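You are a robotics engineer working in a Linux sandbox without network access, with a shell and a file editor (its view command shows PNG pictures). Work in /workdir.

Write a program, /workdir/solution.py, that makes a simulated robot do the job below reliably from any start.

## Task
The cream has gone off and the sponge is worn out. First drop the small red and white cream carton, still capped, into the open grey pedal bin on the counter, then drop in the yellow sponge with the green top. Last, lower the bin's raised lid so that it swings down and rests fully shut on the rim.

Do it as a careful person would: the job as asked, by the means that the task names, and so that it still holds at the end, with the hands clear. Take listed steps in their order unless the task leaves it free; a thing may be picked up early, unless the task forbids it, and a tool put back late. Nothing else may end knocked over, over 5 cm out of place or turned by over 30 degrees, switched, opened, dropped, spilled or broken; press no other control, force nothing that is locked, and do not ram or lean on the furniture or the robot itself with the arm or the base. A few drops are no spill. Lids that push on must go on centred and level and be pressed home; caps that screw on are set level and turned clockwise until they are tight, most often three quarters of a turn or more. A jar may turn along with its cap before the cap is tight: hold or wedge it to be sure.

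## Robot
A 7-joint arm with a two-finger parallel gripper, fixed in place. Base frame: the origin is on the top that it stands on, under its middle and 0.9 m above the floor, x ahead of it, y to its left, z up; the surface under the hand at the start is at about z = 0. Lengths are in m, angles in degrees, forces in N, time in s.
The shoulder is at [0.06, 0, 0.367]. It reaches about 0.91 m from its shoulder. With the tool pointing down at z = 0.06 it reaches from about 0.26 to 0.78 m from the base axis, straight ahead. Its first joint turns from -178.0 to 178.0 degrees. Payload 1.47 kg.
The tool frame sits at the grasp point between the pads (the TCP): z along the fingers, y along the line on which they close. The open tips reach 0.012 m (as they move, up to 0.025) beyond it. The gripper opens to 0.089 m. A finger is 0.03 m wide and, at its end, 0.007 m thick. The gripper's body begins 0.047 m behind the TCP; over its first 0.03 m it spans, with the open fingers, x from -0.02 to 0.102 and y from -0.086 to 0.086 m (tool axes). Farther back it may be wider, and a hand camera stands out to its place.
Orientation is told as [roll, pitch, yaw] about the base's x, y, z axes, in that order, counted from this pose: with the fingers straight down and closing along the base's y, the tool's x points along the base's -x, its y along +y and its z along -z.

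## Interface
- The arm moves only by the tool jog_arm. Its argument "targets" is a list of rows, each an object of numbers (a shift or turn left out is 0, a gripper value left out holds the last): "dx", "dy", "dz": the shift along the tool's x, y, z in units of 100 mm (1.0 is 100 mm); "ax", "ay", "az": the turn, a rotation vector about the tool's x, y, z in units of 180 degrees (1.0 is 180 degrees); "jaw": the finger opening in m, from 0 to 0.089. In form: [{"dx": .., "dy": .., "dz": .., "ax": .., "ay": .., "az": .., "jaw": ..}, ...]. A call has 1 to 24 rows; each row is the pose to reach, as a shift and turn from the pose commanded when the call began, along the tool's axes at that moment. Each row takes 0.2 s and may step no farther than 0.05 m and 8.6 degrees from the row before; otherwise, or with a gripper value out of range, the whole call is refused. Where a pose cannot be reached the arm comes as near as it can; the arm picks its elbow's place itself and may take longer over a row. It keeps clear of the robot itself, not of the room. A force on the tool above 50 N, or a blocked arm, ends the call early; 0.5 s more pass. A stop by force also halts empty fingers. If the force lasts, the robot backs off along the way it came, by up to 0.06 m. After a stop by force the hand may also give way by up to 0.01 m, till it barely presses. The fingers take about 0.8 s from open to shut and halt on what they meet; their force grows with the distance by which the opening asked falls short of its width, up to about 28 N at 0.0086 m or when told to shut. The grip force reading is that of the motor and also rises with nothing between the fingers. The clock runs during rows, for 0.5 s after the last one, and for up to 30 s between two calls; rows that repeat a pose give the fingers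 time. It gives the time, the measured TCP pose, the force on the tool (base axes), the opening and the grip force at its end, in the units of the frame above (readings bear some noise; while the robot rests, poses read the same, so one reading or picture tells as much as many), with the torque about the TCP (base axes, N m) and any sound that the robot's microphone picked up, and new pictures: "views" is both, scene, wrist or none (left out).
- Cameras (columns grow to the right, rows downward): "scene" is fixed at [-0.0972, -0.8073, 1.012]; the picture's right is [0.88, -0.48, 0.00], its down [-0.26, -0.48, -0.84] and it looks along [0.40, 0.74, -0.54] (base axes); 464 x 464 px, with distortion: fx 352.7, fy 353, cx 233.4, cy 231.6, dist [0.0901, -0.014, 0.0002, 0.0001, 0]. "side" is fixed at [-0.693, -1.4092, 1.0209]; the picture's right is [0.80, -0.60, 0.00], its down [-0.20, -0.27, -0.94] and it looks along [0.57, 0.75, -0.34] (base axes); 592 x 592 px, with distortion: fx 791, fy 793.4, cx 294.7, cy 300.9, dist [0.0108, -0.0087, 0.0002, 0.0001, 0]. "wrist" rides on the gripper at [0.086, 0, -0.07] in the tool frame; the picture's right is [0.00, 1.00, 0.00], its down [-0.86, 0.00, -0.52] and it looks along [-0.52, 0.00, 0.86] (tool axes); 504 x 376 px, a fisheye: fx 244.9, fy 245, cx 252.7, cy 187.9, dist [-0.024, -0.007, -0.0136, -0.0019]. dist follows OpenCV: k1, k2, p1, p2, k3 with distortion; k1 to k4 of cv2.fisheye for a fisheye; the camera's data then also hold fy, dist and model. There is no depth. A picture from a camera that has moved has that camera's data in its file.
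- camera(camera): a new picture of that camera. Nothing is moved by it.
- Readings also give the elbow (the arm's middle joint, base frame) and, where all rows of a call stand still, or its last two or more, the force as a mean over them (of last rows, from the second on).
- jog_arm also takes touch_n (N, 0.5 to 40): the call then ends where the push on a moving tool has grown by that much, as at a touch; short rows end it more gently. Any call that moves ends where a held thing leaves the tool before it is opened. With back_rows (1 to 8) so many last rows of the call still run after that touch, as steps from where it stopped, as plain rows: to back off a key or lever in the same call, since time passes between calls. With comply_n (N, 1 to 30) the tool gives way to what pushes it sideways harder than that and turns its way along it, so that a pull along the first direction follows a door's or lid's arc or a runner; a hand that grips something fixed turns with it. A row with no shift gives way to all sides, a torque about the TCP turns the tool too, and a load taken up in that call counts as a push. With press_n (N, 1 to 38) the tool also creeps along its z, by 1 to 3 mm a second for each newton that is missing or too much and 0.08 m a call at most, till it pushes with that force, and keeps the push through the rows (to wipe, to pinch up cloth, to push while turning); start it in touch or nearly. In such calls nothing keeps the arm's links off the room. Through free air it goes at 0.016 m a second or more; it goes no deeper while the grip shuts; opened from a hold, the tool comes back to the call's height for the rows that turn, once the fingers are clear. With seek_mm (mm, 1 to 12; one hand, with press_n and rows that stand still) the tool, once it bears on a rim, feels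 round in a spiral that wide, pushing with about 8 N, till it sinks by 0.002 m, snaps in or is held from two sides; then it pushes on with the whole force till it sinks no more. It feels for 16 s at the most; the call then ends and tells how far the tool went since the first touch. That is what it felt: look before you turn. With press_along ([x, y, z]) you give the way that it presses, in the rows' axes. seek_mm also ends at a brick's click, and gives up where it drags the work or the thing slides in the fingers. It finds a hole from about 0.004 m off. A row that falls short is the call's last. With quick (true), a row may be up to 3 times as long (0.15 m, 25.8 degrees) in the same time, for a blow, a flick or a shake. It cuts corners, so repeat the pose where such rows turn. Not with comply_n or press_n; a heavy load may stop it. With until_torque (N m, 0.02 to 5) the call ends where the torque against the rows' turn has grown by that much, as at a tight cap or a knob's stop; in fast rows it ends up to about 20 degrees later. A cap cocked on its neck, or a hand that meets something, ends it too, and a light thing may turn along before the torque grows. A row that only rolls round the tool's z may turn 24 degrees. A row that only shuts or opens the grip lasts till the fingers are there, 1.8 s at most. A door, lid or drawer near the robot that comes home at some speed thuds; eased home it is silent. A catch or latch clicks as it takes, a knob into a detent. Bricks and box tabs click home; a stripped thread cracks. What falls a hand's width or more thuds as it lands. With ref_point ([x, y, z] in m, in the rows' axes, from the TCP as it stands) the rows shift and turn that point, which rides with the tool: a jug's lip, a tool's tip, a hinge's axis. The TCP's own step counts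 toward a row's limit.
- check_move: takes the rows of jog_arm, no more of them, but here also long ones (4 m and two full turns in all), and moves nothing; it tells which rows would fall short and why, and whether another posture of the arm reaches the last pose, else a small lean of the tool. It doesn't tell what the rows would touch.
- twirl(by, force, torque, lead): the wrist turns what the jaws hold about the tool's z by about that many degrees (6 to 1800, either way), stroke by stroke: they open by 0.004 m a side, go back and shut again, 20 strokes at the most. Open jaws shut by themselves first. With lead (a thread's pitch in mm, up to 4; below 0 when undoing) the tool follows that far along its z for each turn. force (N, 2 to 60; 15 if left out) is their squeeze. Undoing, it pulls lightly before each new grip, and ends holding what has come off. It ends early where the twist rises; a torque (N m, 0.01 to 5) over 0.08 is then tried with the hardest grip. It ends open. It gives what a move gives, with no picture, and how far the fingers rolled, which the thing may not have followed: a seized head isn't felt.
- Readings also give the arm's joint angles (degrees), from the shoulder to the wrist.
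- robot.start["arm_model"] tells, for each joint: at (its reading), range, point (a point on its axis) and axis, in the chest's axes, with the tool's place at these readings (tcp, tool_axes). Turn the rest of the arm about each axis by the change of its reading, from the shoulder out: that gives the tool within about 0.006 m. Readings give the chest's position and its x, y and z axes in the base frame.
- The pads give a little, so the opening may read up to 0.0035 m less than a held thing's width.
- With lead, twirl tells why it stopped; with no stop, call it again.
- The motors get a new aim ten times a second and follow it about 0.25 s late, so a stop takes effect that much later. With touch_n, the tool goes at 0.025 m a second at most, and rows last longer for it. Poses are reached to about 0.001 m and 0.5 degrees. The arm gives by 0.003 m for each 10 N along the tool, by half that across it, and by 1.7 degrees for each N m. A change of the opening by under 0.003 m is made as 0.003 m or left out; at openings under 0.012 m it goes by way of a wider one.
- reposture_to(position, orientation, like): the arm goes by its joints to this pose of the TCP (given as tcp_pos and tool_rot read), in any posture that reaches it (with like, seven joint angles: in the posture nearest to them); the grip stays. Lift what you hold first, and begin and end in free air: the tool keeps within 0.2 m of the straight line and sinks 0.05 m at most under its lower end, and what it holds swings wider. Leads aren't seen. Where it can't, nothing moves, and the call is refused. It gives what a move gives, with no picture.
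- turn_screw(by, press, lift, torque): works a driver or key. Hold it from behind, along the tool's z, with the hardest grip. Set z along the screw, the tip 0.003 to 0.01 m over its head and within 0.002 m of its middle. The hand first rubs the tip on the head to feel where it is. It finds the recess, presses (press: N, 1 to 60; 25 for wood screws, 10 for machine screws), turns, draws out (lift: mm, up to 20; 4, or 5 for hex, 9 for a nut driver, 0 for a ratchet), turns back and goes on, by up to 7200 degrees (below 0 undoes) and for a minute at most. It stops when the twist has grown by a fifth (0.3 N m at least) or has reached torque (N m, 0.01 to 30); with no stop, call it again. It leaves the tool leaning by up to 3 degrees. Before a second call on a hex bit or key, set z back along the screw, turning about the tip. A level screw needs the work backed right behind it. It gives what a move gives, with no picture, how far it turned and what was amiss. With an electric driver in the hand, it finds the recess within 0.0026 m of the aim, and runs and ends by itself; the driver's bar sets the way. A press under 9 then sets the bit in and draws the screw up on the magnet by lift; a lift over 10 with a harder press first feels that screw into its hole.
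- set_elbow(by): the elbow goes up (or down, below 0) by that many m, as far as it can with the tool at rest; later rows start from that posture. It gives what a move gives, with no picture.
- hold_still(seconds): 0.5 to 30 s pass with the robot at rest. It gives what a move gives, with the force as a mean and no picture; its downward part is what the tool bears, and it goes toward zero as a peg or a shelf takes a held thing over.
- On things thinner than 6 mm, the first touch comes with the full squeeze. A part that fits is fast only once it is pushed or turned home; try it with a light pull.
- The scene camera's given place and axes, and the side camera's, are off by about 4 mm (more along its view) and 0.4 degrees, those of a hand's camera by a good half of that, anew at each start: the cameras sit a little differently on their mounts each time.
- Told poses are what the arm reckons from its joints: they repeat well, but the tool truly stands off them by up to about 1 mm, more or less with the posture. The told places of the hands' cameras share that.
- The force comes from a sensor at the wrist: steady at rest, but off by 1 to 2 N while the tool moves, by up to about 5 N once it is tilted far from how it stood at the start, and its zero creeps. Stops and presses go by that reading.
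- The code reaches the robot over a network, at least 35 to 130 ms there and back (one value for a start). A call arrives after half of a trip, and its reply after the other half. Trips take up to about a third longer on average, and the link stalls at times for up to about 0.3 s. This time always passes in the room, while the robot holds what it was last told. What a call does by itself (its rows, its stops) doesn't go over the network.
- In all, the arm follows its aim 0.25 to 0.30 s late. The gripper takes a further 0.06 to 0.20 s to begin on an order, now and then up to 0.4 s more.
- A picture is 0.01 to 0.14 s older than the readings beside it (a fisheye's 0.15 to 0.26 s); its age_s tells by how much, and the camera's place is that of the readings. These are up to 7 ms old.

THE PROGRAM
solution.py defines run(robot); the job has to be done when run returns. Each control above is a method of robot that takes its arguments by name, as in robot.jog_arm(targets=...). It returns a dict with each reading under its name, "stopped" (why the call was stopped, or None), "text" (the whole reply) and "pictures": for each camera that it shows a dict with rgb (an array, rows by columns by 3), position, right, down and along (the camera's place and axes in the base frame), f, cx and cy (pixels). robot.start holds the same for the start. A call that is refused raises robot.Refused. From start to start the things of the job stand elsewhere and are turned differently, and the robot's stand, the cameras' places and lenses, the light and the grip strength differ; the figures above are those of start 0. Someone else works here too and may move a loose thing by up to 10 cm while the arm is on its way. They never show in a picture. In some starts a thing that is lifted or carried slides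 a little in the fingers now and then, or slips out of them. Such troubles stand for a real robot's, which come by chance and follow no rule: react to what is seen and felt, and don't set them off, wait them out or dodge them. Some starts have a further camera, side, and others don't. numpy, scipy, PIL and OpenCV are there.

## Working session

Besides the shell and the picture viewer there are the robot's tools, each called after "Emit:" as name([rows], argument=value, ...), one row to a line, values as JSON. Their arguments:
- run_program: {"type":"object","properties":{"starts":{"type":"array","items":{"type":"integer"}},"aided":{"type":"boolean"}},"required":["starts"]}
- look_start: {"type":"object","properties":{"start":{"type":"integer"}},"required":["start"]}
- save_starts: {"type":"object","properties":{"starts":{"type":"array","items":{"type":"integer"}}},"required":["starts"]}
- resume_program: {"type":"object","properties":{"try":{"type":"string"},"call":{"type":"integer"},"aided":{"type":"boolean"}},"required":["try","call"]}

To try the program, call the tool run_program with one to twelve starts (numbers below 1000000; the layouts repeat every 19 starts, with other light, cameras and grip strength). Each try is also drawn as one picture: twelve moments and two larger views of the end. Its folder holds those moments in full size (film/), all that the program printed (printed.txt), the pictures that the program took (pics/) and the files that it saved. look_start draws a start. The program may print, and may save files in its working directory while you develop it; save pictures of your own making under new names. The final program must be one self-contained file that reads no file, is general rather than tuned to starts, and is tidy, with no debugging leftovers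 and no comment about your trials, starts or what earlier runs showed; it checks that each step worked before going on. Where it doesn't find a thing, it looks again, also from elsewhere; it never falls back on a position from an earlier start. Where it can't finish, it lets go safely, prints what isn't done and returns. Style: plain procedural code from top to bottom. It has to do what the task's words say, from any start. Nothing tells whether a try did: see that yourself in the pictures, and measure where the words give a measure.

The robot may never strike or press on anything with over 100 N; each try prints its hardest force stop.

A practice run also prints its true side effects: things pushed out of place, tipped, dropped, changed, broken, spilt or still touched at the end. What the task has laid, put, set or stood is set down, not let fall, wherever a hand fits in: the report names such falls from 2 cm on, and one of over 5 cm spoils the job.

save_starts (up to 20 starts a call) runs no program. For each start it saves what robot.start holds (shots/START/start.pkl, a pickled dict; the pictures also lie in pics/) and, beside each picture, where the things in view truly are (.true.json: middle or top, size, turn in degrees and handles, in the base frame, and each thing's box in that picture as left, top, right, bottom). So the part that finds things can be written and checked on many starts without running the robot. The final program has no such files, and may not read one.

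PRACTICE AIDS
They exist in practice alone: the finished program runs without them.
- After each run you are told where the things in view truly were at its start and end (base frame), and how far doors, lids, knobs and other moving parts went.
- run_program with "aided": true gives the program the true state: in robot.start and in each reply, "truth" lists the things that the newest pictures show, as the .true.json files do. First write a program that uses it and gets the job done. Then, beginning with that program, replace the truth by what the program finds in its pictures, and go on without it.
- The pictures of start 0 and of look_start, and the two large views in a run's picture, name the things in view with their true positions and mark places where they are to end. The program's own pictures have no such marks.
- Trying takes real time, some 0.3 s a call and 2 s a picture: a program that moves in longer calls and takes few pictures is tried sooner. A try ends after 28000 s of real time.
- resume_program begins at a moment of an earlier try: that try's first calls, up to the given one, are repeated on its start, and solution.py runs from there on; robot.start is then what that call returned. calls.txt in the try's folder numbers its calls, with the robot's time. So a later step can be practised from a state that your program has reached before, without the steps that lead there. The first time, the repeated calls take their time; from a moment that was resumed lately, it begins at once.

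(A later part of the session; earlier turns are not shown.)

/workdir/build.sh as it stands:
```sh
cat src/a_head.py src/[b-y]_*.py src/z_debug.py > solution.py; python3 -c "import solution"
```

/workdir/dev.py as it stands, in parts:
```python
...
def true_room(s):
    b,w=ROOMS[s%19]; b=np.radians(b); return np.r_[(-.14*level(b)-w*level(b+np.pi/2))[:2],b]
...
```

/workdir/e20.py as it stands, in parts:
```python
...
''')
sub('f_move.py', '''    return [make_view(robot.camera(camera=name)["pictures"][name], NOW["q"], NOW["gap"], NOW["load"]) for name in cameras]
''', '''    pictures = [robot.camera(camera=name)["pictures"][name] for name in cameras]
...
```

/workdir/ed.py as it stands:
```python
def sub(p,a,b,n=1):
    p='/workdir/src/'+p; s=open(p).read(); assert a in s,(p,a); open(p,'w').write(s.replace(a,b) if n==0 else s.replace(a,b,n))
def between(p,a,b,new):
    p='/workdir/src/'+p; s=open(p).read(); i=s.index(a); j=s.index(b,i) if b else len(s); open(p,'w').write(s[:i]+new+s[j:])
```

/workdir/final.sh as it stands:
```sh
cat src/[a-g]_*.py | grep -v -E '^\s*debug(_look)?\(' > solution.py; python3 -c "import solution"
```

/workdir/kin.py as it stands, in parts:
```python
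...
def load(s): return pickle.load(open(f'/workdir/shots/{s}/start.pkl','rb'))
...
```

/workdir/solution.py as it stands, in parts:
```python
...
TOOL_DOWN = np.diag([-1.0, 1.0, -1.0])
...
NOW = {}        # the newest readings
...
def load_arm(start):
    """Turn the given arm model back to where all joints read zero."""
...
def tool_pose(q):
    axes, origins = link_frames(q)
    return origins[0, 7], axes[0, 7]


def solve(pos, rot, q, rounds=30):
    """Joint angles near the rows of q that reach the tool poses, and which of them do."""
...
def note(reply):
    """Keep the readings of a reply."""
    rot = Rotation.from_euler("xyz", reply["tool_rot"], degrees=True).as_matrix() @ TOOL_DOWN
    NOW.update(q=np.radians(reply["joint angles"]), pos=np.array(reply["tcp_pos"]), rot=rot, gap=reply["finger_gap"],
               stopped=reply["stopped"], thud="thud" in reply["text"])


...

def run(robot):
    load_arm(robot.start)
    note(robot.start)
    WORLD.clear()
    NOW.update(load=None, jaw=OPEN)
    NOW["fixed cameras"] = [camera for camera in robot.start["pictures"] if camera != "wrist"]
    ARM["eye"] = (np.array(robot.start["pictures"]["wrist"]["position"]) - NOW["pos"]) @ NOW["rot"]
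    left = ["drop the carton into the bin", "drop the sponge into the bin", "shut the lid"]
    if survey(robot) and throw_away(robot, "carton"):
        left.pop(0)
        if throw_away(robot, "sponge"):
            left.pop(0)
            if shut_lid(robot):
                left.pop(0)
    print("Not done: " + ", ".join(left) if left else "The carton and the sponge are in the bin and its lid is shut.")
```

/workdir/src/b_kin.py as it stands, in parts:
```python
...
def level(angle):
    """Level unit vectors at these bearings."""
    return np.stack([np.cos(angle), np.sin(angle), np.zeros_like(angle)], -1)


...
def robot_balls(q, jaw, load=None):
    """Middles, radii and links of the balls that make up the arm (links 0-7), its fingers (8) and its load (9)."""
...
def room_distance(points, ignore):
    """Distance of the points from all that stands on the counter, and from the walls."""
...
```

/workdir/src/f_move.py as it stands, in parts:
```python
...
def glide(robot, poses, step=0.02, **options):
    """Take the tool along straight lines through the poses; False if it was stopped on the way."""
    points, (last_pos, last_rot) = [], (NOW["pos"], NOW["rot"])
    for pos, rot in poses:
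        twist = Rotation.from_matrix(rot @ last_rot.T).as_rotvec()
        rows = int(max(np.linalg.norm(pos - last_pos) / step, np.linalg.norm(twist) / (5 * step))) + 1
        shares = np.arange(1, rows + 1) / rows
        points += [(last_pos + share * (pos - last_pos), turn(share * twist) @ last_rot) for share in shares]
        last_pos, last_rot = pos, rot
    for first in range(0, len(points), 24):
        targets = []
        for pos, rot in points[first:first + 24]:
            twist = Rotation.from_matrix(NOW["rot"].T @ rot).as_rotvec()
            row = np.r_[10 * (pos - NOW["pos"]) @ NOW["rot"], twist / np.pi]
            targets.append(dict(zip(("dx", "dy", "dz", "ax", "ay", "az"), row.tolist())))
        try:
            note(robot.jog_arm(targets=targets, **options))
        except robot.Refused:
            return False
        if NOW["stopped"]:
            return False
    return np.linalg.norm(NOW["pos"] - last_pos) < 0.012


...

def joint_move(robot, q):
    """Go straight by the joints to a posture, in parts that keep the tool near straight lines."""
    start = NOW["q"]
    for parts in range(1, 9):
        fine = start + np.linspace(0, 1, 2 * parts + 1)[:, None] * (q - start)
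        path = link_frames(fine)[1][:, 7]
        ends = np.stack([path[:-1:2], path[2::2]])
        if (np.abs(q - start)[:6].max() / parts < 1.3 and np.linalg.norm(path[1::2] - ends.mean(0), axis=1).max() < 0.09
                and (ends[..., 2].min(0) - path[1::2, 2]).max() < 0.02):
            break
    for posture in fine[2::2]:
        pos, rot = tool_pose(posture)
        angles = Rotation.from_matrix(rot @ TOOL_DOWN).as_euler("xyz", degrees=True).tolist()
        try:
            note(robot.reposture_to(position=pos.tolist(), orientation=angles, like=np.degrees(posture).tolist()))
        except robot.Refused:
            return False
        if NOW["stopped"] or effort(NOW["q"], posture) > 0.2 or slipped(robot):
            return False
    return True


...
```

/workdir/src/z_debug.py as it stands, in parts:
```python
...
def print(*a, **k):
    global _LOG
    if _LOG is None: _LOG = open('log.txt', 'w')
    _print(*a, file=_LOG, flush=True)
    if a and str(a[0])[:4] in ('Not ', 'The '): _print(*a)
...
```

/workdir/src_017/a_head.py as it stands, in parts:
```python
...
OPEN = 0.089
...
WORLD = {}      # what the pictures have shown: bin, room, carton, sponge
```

```bash
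cd /workdir; grep -n -E '^(39|40|41) ' runs/021_start111/calls.txt; cat src/[a-g]_*.py | grep -v -E '^\s*debug(_look)?\(' > solution.py; python3 - <<'EOF'
import pickle
am=pickle.load(open('/workdir/runs/021_start111/views.pkl','rb'))[0]
open('/workdir/solution.py','a').write('''

def run(robot):
    load_arm({"arm_model": %r, "chest position": [0, 0, 0.367]})
    note(robot.start); home = NOW["q"].copy(); print(np.degrees(home).round())
    def go(q):
        pos, rot = tool_pose(q)
        try:
            note(robot.reposture_to(position=pos.tolist(), like=np.degrees(q).tolist(), orientation=Rotation.from_matrix(rot @ TOOL_DOWN).as_euler("xyz", degrees=True).tolist()))
            return "ok %%s" %% np.degrees(NOW["q"] - q).round()
        except robot.Refused as e:
            return "R"
    for t in ([-72,23,-9,62,-5,39,9], [-101,25,34,63,-34,39,-157]):
        t = np.radians(t); pos, rot = tool_pose(t)
        for back in (0, 0.015, 0.03, 0.06):
            r = go(solve(pos - back * rot[:, 2], rot, t)[0][0]); print("back", back, r)
            if r != "R":
                print(" then the rest", go(t)); print(" home", go(home)); break
        r = go((t + home) / 2); print("half", r, "rest", go(t), "home", go(home))
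''' % (am,))
EOF
python3 -c "import solution"
```

```text
39:39 97.7 s camera
40:40 109.1 s jog_arm
41:41 113.0 s reposture_to
```

Emit:
resume_program(try="021_start111", call=40)

```text
start 111: the program ran to its end; ended at 122 s after 14 calls; force stops 0; side effects: none; picture: runs/022_start111/film.png
truly, at the start (base frame, m): heavy cream carton middle [0.173, -0.344, 0.067], turned -176.0 degrees; pedal bin middle [0.194, -0.641, 0.173], turned -175.0 degrees; sponge middle [-0.014, -0.534, 0.016]; pedal bin lid middle [0.207, -0.788, 0.474], turned to 94.0 degrees (shut 0.0, open 94.0); lid middle [0.6, -0.296, 0.357], turned -82.0 degrees
truly, at the end (base frame, m): heavy cream carton middle [0.197, -0.7, 0.09], turned -88.0 degrees; pedal bin middle [0.194, -0.641, 0.173], turned -175.0 degrees; sponge middle [0.153, -0.583, 0.07]; pedal bin lid middle [0.207, -0.788, 0.474], turned to 94.0 degrees (shut 0.0, open 94.0); lid middle [0.612, -0.355, 0.357], turned -82.0 degrees
truly, parts that move: pedal bin lid turns from 0 (shut) to 94 (open) degrees: 94 at the start, 94 to 94 on the way, 94 at the end; pedal turns from 0 (shut) to 6 (open) degrees: -0 at the start, -0 to -0 on the way, -0 at the end; dish cupboard drawer slides from 0 (shut) to 465 (open) mm: -0 at the start, -0 to -0 on the way, -0 at the end; slow cooker dial turns from 0 (shut) to 180 (open) degrees: 0 at the start, 0 to 0 on the way, 0 at the end; dial turns from 0 (shut) to 355 (open) degrees: 0 at the start, 0 to 0 on the way, 0 at the end
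[-69.  16.  19.  52. -26.  93. -49.]
back 0 R
back 0.015 R
back 0.03 R
back 0.06 R
half ok [-1. -0.  1.  1. -1. -0.  1.] rest ok [-1.  0.  2. -0. -1.  1.  1.] home ok [-1. -0.  1.  0. -0. -0.  0.]
back 0 R
back 0.015 R
back 0.03 R
back 0.06 R
half ok [ 4. -1. -6.  0.  3. -1. -1.] rest ok [ 2. -1. -4.  0.  3. -1. -1.] home ok [ 0. -1. -1.  1.  0. -1.  0.]
```

```bash
cd /workdir; export OMP_NUM_THREADS=1; python3 - <<'EOF'
from ed import *
sub('f_move.py','''def joint_move(robot, q):
    """Go straight by the joints to a posture, in parts that keep the tool near straight lines."""
''','''def joint_move(robot, q, splits=2):
    """Go straight by the joints to a posture, in parts that keep the tool near straight lines.

    A part that the arm refuses is halved, up to splits times over.
    """
''')
sub('f_move.py','''        except robot.Refused:
            return False
        if NOW["stopped"] or effort''','''        except robot.Refused:
            halves = (NOW["q"] + posture) / 2, posture
            if not splits or not all(joint_move(robot, half, splits - 1) for half in halves):
                return False
        if NOW["stopped"] or effort''')
EOF
sed -n '/^def joint_move/,/^def travel/p' src/f_move.py
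cat > t13.py <<'EOF'
exec(open('/workdir/dev.py').read())
# does any fixed box come near the arm's upright shoulder / upper arm for any first-joint angle?
for s in range(19):
    load_arm(load(s)); WORLD.clear(); r=true_room(s); r[:2]-=0.02*level(r[2])[:2]; WORLD['room']=r
    q=np.tile(np.radians([0,0,0,60,0,60,0.]),(69,1)); q[:,0]=np.radians(np.arange(-170,171,5))
    out=[]
    for q2 in (0,30):
        q[:,1]=np.radians(q2); m,rad,l=robot_balls(q,OPEN); d=room_distance(m,[])-rad-0.022; out.append(d[:,l==1].min())
    print(s,np.round(out,3),end='; ')
EOF
timeout 200 python3 t13.py; sh build.sh
```

```text
def joint_move(robot, q, splits=2):
    """Go straight by the joints to a posture, in parts that keep the tool near straight lines.

    A part that the arm refuses is halved, up to splits times over.
    """
    start = NOW["q"]
    for parts in range(1, 9):
        fine = start + np.linspace(0, 1, 2 * parts + 1)[:, None] * (q - start)
        path = link_frames(fine)[1][:, 7]
        ends = np.stack([path[:-1:2], path[2::2]])
        if (np.abs(q - start)[:6].max() / parts < 1.3 and np.linalg.norm(path[1::2] - ends.mean(0), axis=1).max() < 0.09
                and (ends[..., 2].min(0) - path[1::2, 2]).max() < 0.02):
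            break
    for posture in fine[2::2]:
        pos, rot = tool_pose(posture)
        angles = Rotation.from_matrix(rot @ TOOL_DOWN).as_euler("xyz", degrees=True).tolist()
        try:
            note(robot.reposture_to(position=pos.tolist(), orientation=angles, like=np.degrees(posture).tolist()))
        except robot.Refused:
            halves = (NOW["q"] + posture) / 2, posture
            if not splits or not all(joint_move(robot, half, splits - 1) for half in halves):
                return False
        if NOW["stopped"] or effort(NOW["q"], posture) > 0.2 or slipped(robot):
            return False
    return True


def travel(robot, goals, costs, params):
0 [0.161 0.152]; 1 [0.097 0.088]; 2 [0.181 0.172]; 3 [0.096 0.088]; 4 [0.166 0.158]; 5 [0.139 0.131]; 6 [0.136 0.129]; 7 [0.173 0.166]; 8 [0.155 0.146]; 9 [0.25  0.241]; 10 [0.097 0.088]; 11 [0.139 0.131]; 12 [0.038 0.029]; 13 [0.097 0.088]; 14 [0.137 0.129]; 15 [0.063 0.054]; 16 [0.063 0.054]; 17 [0.191 0.182]; 18 [0.096 0.088]; 
```

Emit:
run_program(starts=[111,130,149,168,107,126,145,123,142,129,120,114], aided=true)

```text
start 111: the program ran to its end; ended at 132 s after 58 calls; force stops 0; side effects: none; picture: runs/023_start111/film.png
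truly, at the start (base frame, m): heavy cream carton middle [0.173, -0.344, 0.067], turned -176.0 degrees; pedal bin middle [0.194, -0.641, 0.173], turned -175.0 degrees; sponge middle [-0.014, -0.534, 0.016]; pedal bin lid middle [0.207, -0.788, 0.474], turned to 94.0 degrees (shut 0.0, open 94.0); lid middle [0.6, -0.296, 0.357], turned -82.0 degrees
truly, at the end (base frame, m): heavy cream carton middle [0.222, -0.7, 0.089], turned -64.0 degrees; pedal bin middle [0.198, -0.648, 0.173], turned -175.0 degrees; sponge middle [0.14, -0.617, 0.04]; pedal bin lid middle [0.197, -0.647, 0.363], turned to -0.0 degrees (shut 0.0, open 94.0); lid middle [0.6, -0.296, 0.357], turned -82.0 degrees; lid middle [0.612, -0.355, 0.357], turned -82.0 degrees; cinnamon jar middle [0.6, -0.296, 0.312], turned -82.0 degrees; nutmeg jar middle [0.612, -0.355, 0.312], turned -82.0 degrees; dial middle [0.626, -0.424, 0.31], turned to 0.0 degrees (shut 0.0, open 355.0); kitchen timer middle [0.626, -0.424, 0.279], turned -80.0 degrees; black spice shelf middle [0.611, -0.337, 0.23], turned -78.0 degrees
truly, parts that move: pedal bin lid turns from 0 (shut) to 94 (open) degrees: 94 at the start, -0 to 94 on the way, -0 at the end; pedal turns from 0 (shut) to 6 (open) degrees: -0 at the start, -0 to -0 on the way, -0 at the end; dish cupboard drawer slides from 0 (shut) to 465 (open) mm: -0 at the start, -0 to -0 on the way, -0 at the end; slow cooker dial turns from 0 (shut) to 180 (open) degrees: 0 at the start, 0 to 0 on the way, 0 at the end; dial turns from 0 (shut) to 355 (open) degrees: 0 at the start, 0 to 0 on the way, 0 at the end
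The carton and the sponge are in the bin and its lid is shut.

start 130: the program ran to its end; ended at 125 s after 57 calls; force stops 0; side effects: none; picture: runs/023_start130/film.png
truly, at the start (base frame, m): heavy cream carton middle [0.173, -0.344, 0.067], turned -176.0 degrees; pedal bin middle [0.194, -0.641, 0.173], turned -175.0 degrees; sponge middle [-0.014, -0.534, 0.016]; pedal bin lid middle [0.207, -0.788, 0.474], turned to 94.0 degrees (shut 0.0, open 94.0); lid middle [0.6, -0.296, 0.357], turned -82.0 degrees
truly, at the end (base frame, m): heavy cream carton middle [0.145, -0.641, 0.09], turned -114.0 degrees; pedal bin middle [0.203, -0.651, 0.173], turned -175.0 degrees; sponge middle [0.241, -0.663, 0.075]; pedal bin lid middle [0.202, -0.65, 0.363], turned to -0.0 degrees (shut 0.0, open 94.0); lid middle [0.612, -0.355, 0.357], turned -82.0 degrees; lid middle [0.6, -0.296, 0.357], turned -82.0 degrees; nutmeg jar middle [0.612, -0.355, 0.312], turned -82.0 degrees; cinnamon jar middle [0.6, -0.296, 0.312], turned -82.0 degrees; dial middle [0.626, -0.424, 0.31], turned to 0.0 degrees (shut 0.0, open 355.0); kitchen timer middle [0.626, -0.424, 0.279], turned -80.0 degrees
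truly, parts that move: pedal bin lid turns from 0 (shut) to 94 (open) degrees: 94 at the start, -0 to 94 on the way, -0 at the end; pedal turns from 0 (shut) to 6 (open) degrees: -0 at the start, -0 to -0 on the way, -0 at the end; dish cupboard drawer slides from 0 (shut) to 465 (open) mm: -0 at the start, -0 to -0 on the way, -0 at the end; slow cooker dial turns from 0 (shut) to 180 (open) degrees: 0 at the start, 0 to 0 on the way, 0 at the end; dial turns from 0 (shut) to 355 (open) degrees: 0 at the start, 0 to 0 on the way, 0 at the end
The carton and the sponge are in the bin and its lid is shut.

start 149: the program ran to its end; ended at 129 s after 58 calls; force stops 0; side effects: none; picture: runs/023_start149/film.png
truly, at the start (base frame, m): heavy cream carton middle [0.173, -0.344, 0.067], turned -176.0 degrees; pedal bin middle [0.194, -0.641, 0.173], turned -175.0 degrees; sponge middle [-0.014, -0.534, 0.016]; pedal bin lid middle [0.207, -0.788, 0.474], turned to 94.0 degrees (shut 0.0, open 94.0); lid middle [0.6, -0.296, 0.357], turned -82.0 degrees
truly, at the end (base frame, m): heavy cream carton middle [0.182, -0.663, 0.091], turned -97.0 degrees; pedal bin middle [0.194, -0.644, 0.173], turned -175.0 degrees; sponge middle [0.256, -0.649, 0.059]; pedal bin lid middle [0.194, -0.643, 0.363], turned to -0.0 degrees (shut 0.0, open 94.0); lid middle [0.182, -0.663, 0.155], turned -97.0 degrees; nutmeg jar middle [0.612, -0.355, 0.312], turned -82.0 degrees
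truly, parts that move: pedal bin lid turns from 0 (shut) to 94 (open) degrees: 94 at the start, -0 to 94 on the way, -0 at the end; pedal turns from 0 (shut) to 6 (open) degrees: -0 at the start, -0 to -0 on the way, -0 at the end; dish cupboard drawer slides from 0 (shut) to 465 (open) mm: -0 at the start, -0 to -0 on the way, -0 at the end; slow cooker dial turns from 0 (shut) to 180 (open) degrees: 0 at the start, 0 to 0 on the way, 0 at the end; dial turns from 0 (shut) to 355 (open) degrees: 0 at the start, 0 to 0 on the way, 0 at the end
The carton and the sponge are in the bin and its lid is shut.

start 168: the program ran to its end; ended at 130 s after 61 calls; force stops 0; side effects: none; picture: runs/023_start168/film.png
truly, at the start (base frame, m): heavy cream carton middle [0.173, -0.344, 0.067], turned -176.0 degrees; pedal bin middle [0.194, -0.641, 0.173], turned -175.0 degrees; sponge middle [-0.014, -0.534, 0.016]; pedal bin lid middle [0.207, -0.788, 0.474], turned to 94.0 degrees (shut 0.0, open 94.0); lid middle [0.6, -0.296, 0.357], turned -82.0 degrees
truly, at the end (base frame, m): heavy cream carton middle [0.202, -0.664, 0.091], turned 23.0 degrees; pedal bin middle [0.196, -0.646, 0.173], turned -175.0 degrees; sponge middle [0.118, -0.618, 0.072]; pedal bin lid middle [0.196, -0.645, 0.363], turned to -0.0 degrees (shut 0.0, open 94.0); lid middle [0.612, -0.355, 0.357], turned -82.0 degrees; lid middle [0.6, -0.296, 0.357], turned -82.0 degrees; lid middle [0.202, -0.664, 0.155], turned 23.0 degrees; cinnamon jar middle [0.6, -0.296, 0.312], turned -82.0 degrees
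truly, parts that move: pedal bin lid turns from 0 (shut) to 94 (open) degrees: 94 at the start, -0 to 94 on the way, -0 at the end; dial turns from 0 (shut) to 355 (open) degrees: 0 at the start, 0 to 0 on the way, 0 at the end; pedal turns from 0 (shut) to 6 (open) degrees: -0 at the start, -0 to -0 on the way, -0 at the end; dish cupboard drawer slides from 0 (shut) to 465 (open) mm: -0 at the start, -0 to -0 on the way, -0 at the end
The carton and the sponge are in the bin and its lid is shut.

start 107: the program ran to its end; ended at 126 s after 56 calls; force stops 0; side effects: none; picture: runs/023_start107/film.png
truly, at the start (base frame, m): heavy cream carton middle [0.345, -0.323, 0.067], turned 90.0 degrees; pedal bin middle [0.224, -0.717, 0.173], turned 61.0 degrees; sponge middle [0.031, -0.406, 0.016]; pedal bin lid middle [0.095, -0.645, 0.474], turned to 94.0 degrees (shut 0.0, open 94.0)
truly, at the end (base frame, m): heavy cream carton middle [0.215, -0.743, 0.091], turned 66.0 degrees; pedal bin middle [0.224, -0.717, 0.173], turned 61.0 degrees; sponge middle [0.231, -0.685, 0.072]; pedal bin lid middle [0.225, -0.718, 0.363], turned to -0.0 degrees (shut 0.0, open 94.0)
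truly, parts that move: pedal bin lid turns from 0 (shut) to 94 (open) degrees: 94 at the start, -0 to 94 on the way, -0 at the end; dial turns from 0 (shut) to 355 (open) degrees: 0 at the start, 0 to 0 on the way, 0 at the end; pedal turns from 0 (shut) to 6 (open) degrees: -0 at the start, -0 to -0 on the way, -0 at the end; dish cupboard drawer slides from 0 (shut) to 465 (open) mm: -0 at the start, -0 to -0 on the way, -0 at the end
The carton and the sponge are in the bin and its lid is shut.

start 126: the program ran to its end; ended at 124 s after 56 calls; force stops 0; side effects: none; picture: runs/023_start126/film.png
truly, at the start (base frame, m): heavy cream carton middle [0.345, -0.323, 0.067], turned 90.0 degrees; pedal bin middle [0.224, -0.717, 0.173], turned 61.0 degrees; sponge middle [0.031, -0.406, 0.016]; pedal bin lid middle [0.095, -0.645, 0.474], turned to 94.0 degrees (shut 0.0, open 94.0)
truly, at the end (base frame, m): heavy cream carton middle [0.23, -0.676, 0.091], turned -172.0 degrees; pedal bin middle [0.224, -0.717, 0.173], turned 61.0 degrees; sponge middle [0.277, -0.77, 0.059]; pedal bin lid middle [0.225, -0.718, 0.363], turned to -0.0 degrees (shut 0.0, open 94.0)
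truly, parts that move: pedal bin lid turns from 0 (shut) to 94 (open) degrees: 94 at the start, -0 to 94 on the way, -0 at the end; dial turns from 0 (shut) to 355 (open) degrees: 0 at the start, 0 to 0 on the way, 0 at the end; pedal turns from 0 (shut) to 6 (open) degrees: -0 at the start, -0 to -0 on the way, -0 at the end
The carton and the sponge are in the bin and its lid is shut.

start 145: the program ran to its end; ended at 129 s after 56 calls; force stops 0; side effects: none; picture: runs/023_start145/film.png
truly, at the start (base frame, m): heavy cream carton middle [0.345, -0.323, 0.067], turned 90.0 degrees; pedal bin middle [0.224, -0.717, 0.173], turned 61.0 degrees; sponge middle [0.031, -0.406, 0.016]; pedal bin lid middle [0.095, -0.645, 0.474], turned to 94.0 degrees (shut 0.0, open 94.0)
truly, at the end (base frame, m): heavy cream carton middle [0.167, -0.699, 0.09], turned -48.0 degrees; pedal bin middle [0.224, -0.717, 0.173], turned 61.0 degrees; sponge middle [0.274, -0.768, 0.058]; pedal bin lid middle [0.225, -0.718, 0.363], turned to -0.0 degrees (shut 0.0, open 94.0); lid middle [0.612, -0.405, 0.357], turned -82.0 degrees; lid middle [0.6, -0.346, 0.357], turned -82.0 degrees; dial middle [0.626, -0.474, 0.31], turned to 0.0 degrees (shut 0.0, open 355.0)
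truly, parts that move: pedal bin lid turns from 0 (shut) to 94 (open) degrees: 94 at the start, -0 to 94 on the way, -0 at the end; dial turns from 0 (shut) to 355 (open) degrees: 0 at the start, 0 to 0 on the way, 0 at the end; pedal turns from 0 (shut) to 6 (open) degrees: -0 at the start, -0 to -0 on the way, -0 at the end
The carton and the sponge are in the bin and its lid is shut.

start 123: the program ran to its end; ended at 180 s after 80 calls; force stops 0; side effects: none; picture: runs/023_start123/film.png
truly, at the start (base frame, m): heavy cream carton middle [0.223, 0.252, 0.067], turned -158.0 degrees; pedal bin middle [0.382, -0.013, 0.173], turned 43.0 degrees; sponge middle [0.216, -0.128, 0.016]; pedal bin lid middle [0.382, -0.013, 0.363], turned to -0.0 degrees (shut 0.0, open 94.0)
truly, at the end (base frame, m): heavy cream carton middle [0.386, 0.004, 0.091], turned 165.0 degrees; pedal bin middle [0.379, -0.009, 0.173], turned 44.0 degrees; sponge middle [0.34, -0.053, 0.042]; pedal bin lid middle [0.379, -0.01, 0.363], turned to -0.0 degrees (shut 0.0, open 94.0)
truly, parts that move: pedal bin lid turns from 0 (shut) to 94 (open) degrees: -0 at the start, -0 to 94 on the way, -0 at the end; dial turns from 0 (shut) to 355 (open) degrees: 0 at the start, 0 to 0 on the way, 0 at the end; pedal turns from 0 (shut) to 6 (open) degrees: -0 at the start, -0 to -0 on the way, -0 at the end; kitchen scale tare button slides from 0 (shut) to 2 (open) mm: -0 at the start, -0 to -0 on the way, -0 at the end
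The carton and the sponge are in the bin and its lid is shut.

start 142: the program ran to its end; ended at 175 s after 75 calls; force stops 0; side effects: none; picture: runs/023_start142/film.png
truly, at the start (base frame, m): heavy cream carton middle [0.223, 0.252, 0.067], turned -158.0 degrees; pedal bin middle [0.382, -0.013, 0.173], turned 43.0 degrees; sponge middle [0.216, -0.128, 0.016]; pedal bin lid middle [0.382, -0.013, 0.363], turned to -0.0 degrees (shut 0.0, open 94.0)
truly, at the end (base frame, m): pedal bin middle [0.379, -0.014, 0.173], turned 41.0 degrees; pedal bin lid middle [0.38, -0.015, 0.363], turned to -0.0 degrees (shut 0.0, open 94.0)
truly, parts that move: pedal bin lid turns from 0 (shut) to 94 (open) degrees: -0 at the start, -0 to 94 on the way, -0 at the end; pedal turns from 0 (shut) to 6 (open) degrees: -0 at the start, -0 to -0 on the way, -0 at the end; kitchen scale tare button slides from 0 (shut) to 2 (open) mm: -0 at the start, -0 to -0 on the way, -0 at the end; dial turns from 0 (shut) to 355 (open) degrees: 0 at the start, 0 to 0 on the way, 0 at the end
The carton and the sponge are in the bin and its lid is shut.

start 129: the program ran to its end; ended at 144 s after 64 calls; force stops 0; side effects: none; picture: runs/023_start129/film.png
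truly, at the start (base frame, m): heavy cream carton middle [0.23, -0.27, 0.067], turned -139.0 degrees; pedal bin middle [0.201, -0.678, 0.173], turned 85.0 degrees; sponge middle [-0.006, -0.319, 0.016]; pedal bin lid middle [0.054, -0.666, 0.474], turned to 94.0 degrees (shut 0.0, open 94.0)
truly, at the end (base frame, m): heavy cream carton middle [0.143, -0.683, 0.09], turned 105.0 degrees; pedal bin middle [0.201, -0.678, 0.173], turned 85.0 degrees; sponge middle [0.263, -0.711, 0.04]; pedal bin lid middle [0.202, -0.678, 0.363], turned to -0.0 degrees (shut 0.0, open 94.0); lid middle [0.612, -0.355, 0.357], turned -82.0 degrees
truly, parts that move: pedal bin lid turns from 0 (shut) to 94 (open) degrees: 94 at the start, -0 to 94 on the way, -0 at the end; dial turns from 0 (shut) to 355 (open) degrees: 0 at the start, 0 to 0 on the way, 0 at the end; dish cupboard drawer slides from 0 (shut) to 465 (open) mm: -0 at the start, -0 to -0 on the way, -0 at the end; pedal turns from 0 (shut) to 6 (open) degrees: -0 at the start, -0 to -0 on the way, -0 at the end; kitchen scale tare button slides from 0 (shut) to 2 (open) mm: -0 at the start, -0 to -0 on the way, -0 at the end
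The carton and the sponge are in the bin and its lid is shut.

start 120: the program ran to its end; ended at 132 s after 57 calls; force stops 0; side effects: none; picture: runs/023_start120/film.png
truly, at the start (base frame, m): heavy cream carton middle [0.247, -0.213, 0.067], turned -148.0 degrees; pedal bin middle [0.25, -0.5, 0.173], turned 90.0 degrees; sponge middle [0.067, -0.586, 0.016]; pedal bin lid middle [0.102, -0.5, 0.474], turned to 94.0 degrees (shut 0.0, open 94.0); lid middle [0.6, -0.196, 0.357], turned -82.0 degrees; cinnamon jar middle [0.6, -0.196, 0.312], turned -82.0 degrees; lid middle [0.612, -0.255, 0.357], turned -82.0 degrees
truly, at the end (base frame, m): heavy cream carton middle [0.239, -0.518, 0.091], turned 153.0 degrees; pedal bin middle [0.25, -0.5, 0.173], turned 90.0 degrees; sponge middle [0.18, -0.466, 0.059]; pedal bin lid middle [0.251, -0.5, 0.363], turned to -0.0 degrees (shut 0.0, open 94.0); lid middle [0.612, -0.255, 0.357], turned -82.0 degrees; lid middle [0.6, -0.196, 0.357], turned -82.0 degrees; dial middle [0.626, -0.324, 0.31], turned to 0.0 degrees (shut 0.0, open 355.0); nutmeg jar middle [0.612, -0.255, 0.312], turned -82.0 degrees
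truly, parts that move: pedal bin lid turns from 0 (shut) to 94 (open) degrees: 94 at the start, -0 to 94 on the way, -0 at the end; dial turns from 0 (shut) to 355 (open) degrees: 0 at the start, 0 to 0 on the way, 0 at the end; pedal turns from 0 (shut) to 6 (open) degrees: -0 at the start, -0 to -0 on the way, -0 at the end; slow cooker dial turns from 0 (shut) to 180 (open) degrees: 0 at the start, 0 to 0 on the way, 0 at the end; kitchen scale tare button slides from 0 (shut) to 2 (open) mm: -0 at the start, -0 to -0 on the way, -0 at the end
The carton and the sponge are in the bin and its lid is shut.

start 114: the program ran to its end; ended at 130 s after 55 calls; force stops 0; side effects: none; picture: runs/023_start114/film.png
truly, at the start (base frame, m): heavy cream carton middle [0.382, 0.088, 0.067], turned -10.0 degrees; pedal bin middle [0.471, -0.15, 0.173], turned 59.0 degrees; sponge middle [0.151, -0.247, 0.016]; pedal bin lid middle [0.344, -0.074, 0.474], turned to 94.0 degrees (shut 0.0, open 94.0); lid middle [0.528, 0.321, 0.357], turned -37.0 degrees; lid middle [0.578, 0.288, 0.357], turned -37.0 degrees; cinnamon jar middle [0.528, 0.321, 0.312], turned -37.0 degrees; nutmeg jar middle [0.578, 0.288, 0.312], turned -37.0 degrees
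truly, at the end (base frame, m): pedal bin middle [0.471, -0.15, 0.173], turned 59.0 degrees; pedal bin lid middle [0.472, -0.15, 0.363], turned to -0.0 degrees (shut 0.0, open 94.0)
truly, parts that move: pedal bin lid turns from 0 (shut) to 94 (open) degrees: 94 at the start, -0 to 94 on the way, -0 at the end; dial turns from 0 (shut) to 355 (open) degrees: 0 at the start, 0 to 0 on the way, 0 at the end; dish cupboard drawer slides from 0 (shut) to 465 (open) mm: -0 at the start, -0 to -0 on the way, -0 at the end; pedal turns from 0 (shut) to 6 (open) degrees: -0 at the start, -0 to -0 on the way, -0 at the end
The carton and the sponge are in the bin and its lid is shut.
```

```bash
cd /workdir; sh final.sh; grep -c REFUSED runs/023_*/log.txt | tr '\n' ' '; echo; for s in 130 111 149 168; do echo == $s; sed -n '/costs/,$p' runs/023_start$s/log.txt | grep -E 'jog|# bin' | sed -n 2,9p | cut -c1-135; done
```

```text
runs/023_start107/log.txt:0 runs/023_start111/log.txt:1 runs/023_start114/log.txt:0 runs/023_start120/log.txt:0 runs/023_start123/log.txt:0 runs/023_start126/log.txt:1 runs/023_start129/log.txt:0 runs/023_start130/log.txt:1 runs/023_start142/log.txt:0 runs/023_start145/log.txt:0 runs/023_start149/log.txt:1 runs/023_start168/log.txt:2 
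== 130
   # bin [ 0.2   -0.643  4.783  1.641] 0.72 err [ 6. -2.] -0.9
45 jog t106/297 [ 0.208 -0.753  0.643] F [0 0 0] gap 0.0889/0 rows 2 drift 0 cl 0.025 
46 jog t108/300 [ 0.21  -0.786  0.62 ] F [0 0 0] gap 0.0889/0 rows 3 drift 1 cl -0.002 
48 jog t110/306 [ 0.208 -0.786  0.621] F [-3  0  0] gap 0.0741/28 rows 3 drift 0 cl -0.011 
49 jog t115/319 [ 0.19  -0.548  0.51 ] F [-5  7  4] gap 0.0736/27 rows 24 drift 20 cl 0.059 
50 jog t117/325 [ 0.196 -0.529  0.461] F [1 0 0] gap 0.0499/0 rows 12 drift 1 cl 0.052 stopped in row 5: the held thing left the tool; 
52 jog t119/330 [ 0.196 -0.529  0.462] F [1 0 0] gap 0.0889/0 rows 3 drift 0 cl 0.052 
53 jog t120/332 [ 0.191 -0.469  0.468] F [1 0 0] gap 0.0889/0 rows 4 drift 2 cl -0.002 
== 111
   # bin [ 0.197 -0.643  4.8    1.641] 0.61 err [ 3. -2.] 0.0
45 jog t108/319 [ 0.207 -0.751  0.642] F [0 0 0] gap 0.0887/0 rows 2 drift 0 cl 0.026 
46 jog t110/322 [ 0.21  -0.785  0.621] F [ 0  0 -1] gap 0.0887/0 rows 3 drift 0 cl -0.002 
48 jog t112/328 [ 0.207 -0.785  0.621] F [-3  2  0] gap 0.0744/27 rows 3 drift 0 cl -0.011 
49 jog t117/341 [ 0.188 -0.547  0.509] F [-4  9  4] gap 0.0744/27 rows 24 drift 174 DRIFT [-75.  39.  -6.  43.  -3.  41.   8.] -> [ -54
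50 jog t120/351 [ 0.185 -0.505  0.374] F [-3 -2 -1] gap 0.0744/26 rows 12 drift 2 cl 0.012 
52 jog t123/357 [ 0.184 -0.505  0.373] F [ 0  0 -1] gap 0.0887/0 rows 3 drift 0 cl 0.013 
53 jog t125/359 [ 0.18  -0.445  0.374] F [ 0  0 -1] gap 0.0887/0 rows 4 drift 0 cl 0.015 
== 149
   # bin [ 0.193 -0.642  4.808  1.641] 0.56 err [-1. -1.] 0.5
46 jog t109/307 [ 0.203 -0.752  0.642] F [-1  0  0] gap 0.0888/0 rows 2 drift 1 cl 0.024 
47 jog t112/310 [ 0.207 -0.784  0.62 ] F [-1  0  0] gap 0.0888/0 rows 2 drift 1 cl -0.002 
49 jog t113/314 [ 0.206 -0.784  0.62 ] F [-2  0  0] gap 0.0751/24 rows 3 drift 0 cl -0.010 
50 jog t119/325 [ 0.186 -0.55   0.508] F [0 7 4] gap 0.0748/24 rows 24 drift 36 DRIFT [-96.  45.  46.  39. -50.  50.  21.] -> [-116.  -
51 jog t122/333 [ 0.181 -0.509  0.378] F [0 2 0] gap 0.0748/24 rows 12 drift 2 cl 0.014 
53 jog t124/338 [ 0.18  -0.512  0.38 ] F [0 0 0] gap 0.0888/0 rows 3 drift 0 cl 0.016 
54 jog t125/340 [ 0.175 -0.457  0.402] F [-1  0  0] gap 0.0883/0 rows 4 drift 11 cl 0.025 
== 168
   # bin [ 0.196 -0.641  4.805  1.641] 0.7 err [ 2. -0.] 0.3
49 jog t110/317 [ 0.207 -0.75   0.642] F [0 0 0] gap 0.0887/0 rows 2 drift 0 cl 0.025 
50 jog t112/320 [ 0.209 -0.784  0.62 ] F [0 0 0] gap 0.0887/0 rows 3 drift 1 cl -0.002 
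52 jog t114/326 [ 0.208 -0.784  0.62 ] F [-3  1  1] gap 0.0753/28 rows 3 drift 0 cl -0.010 
53 jog t119/338 [ 0.187 -0.55   0.509] F [-2  7  4] gap 0.0747/28 rows 24 drift 7 cl 0.060 
54 jog t122/346 [ 0.185 -0.511  0.377] F [1 5 1] gap 0.0747/28 rows 12 drift 1 cl 0.012 
56 jog t124/351 [ 0.185 -0.51   0.377] F [0 0 0] gap 0.0887/0 rows 3 drift 0 cl 0.014 
57 jog t126/353 [ 0.179 -0.458  0.405] F [0 0 0] gap 0.0887/0 rows 3 drift 2 cl 0.025 
```

```bash
cd /workdir && ls && wc -l solution.py && md5sum solution.py && grep -n "while " solution.py | head -20
```

```text
an_post.py
an_post2.py
arm.py
build.sh
carve.py
crop.py
dev.py
e20.py
e21.py
ed.py
exp_post.py
final.sh
inb.py
kin.py
o0.txt
o1.txt
ortho.py
ov.py
picks.py
pics
poses.pkl
replay.py
runs
shots
sol_010.py
sol_018.py
sol_020.py
solution.py
src
src_010
src_017
src_v1
start0
t.py
t10.py
t11.py
t12.py
t13.py
t2.py
t3.py
t4.py
t5.py
t6.py
t7.py
t8.py
t9.py
tab.py
tab2.py
1358 solution.py
df353398082d9da6ee4a3f91985b132b  solution.py
697:        while len(best) < 14 and np.isfinite(totals.min()):
```

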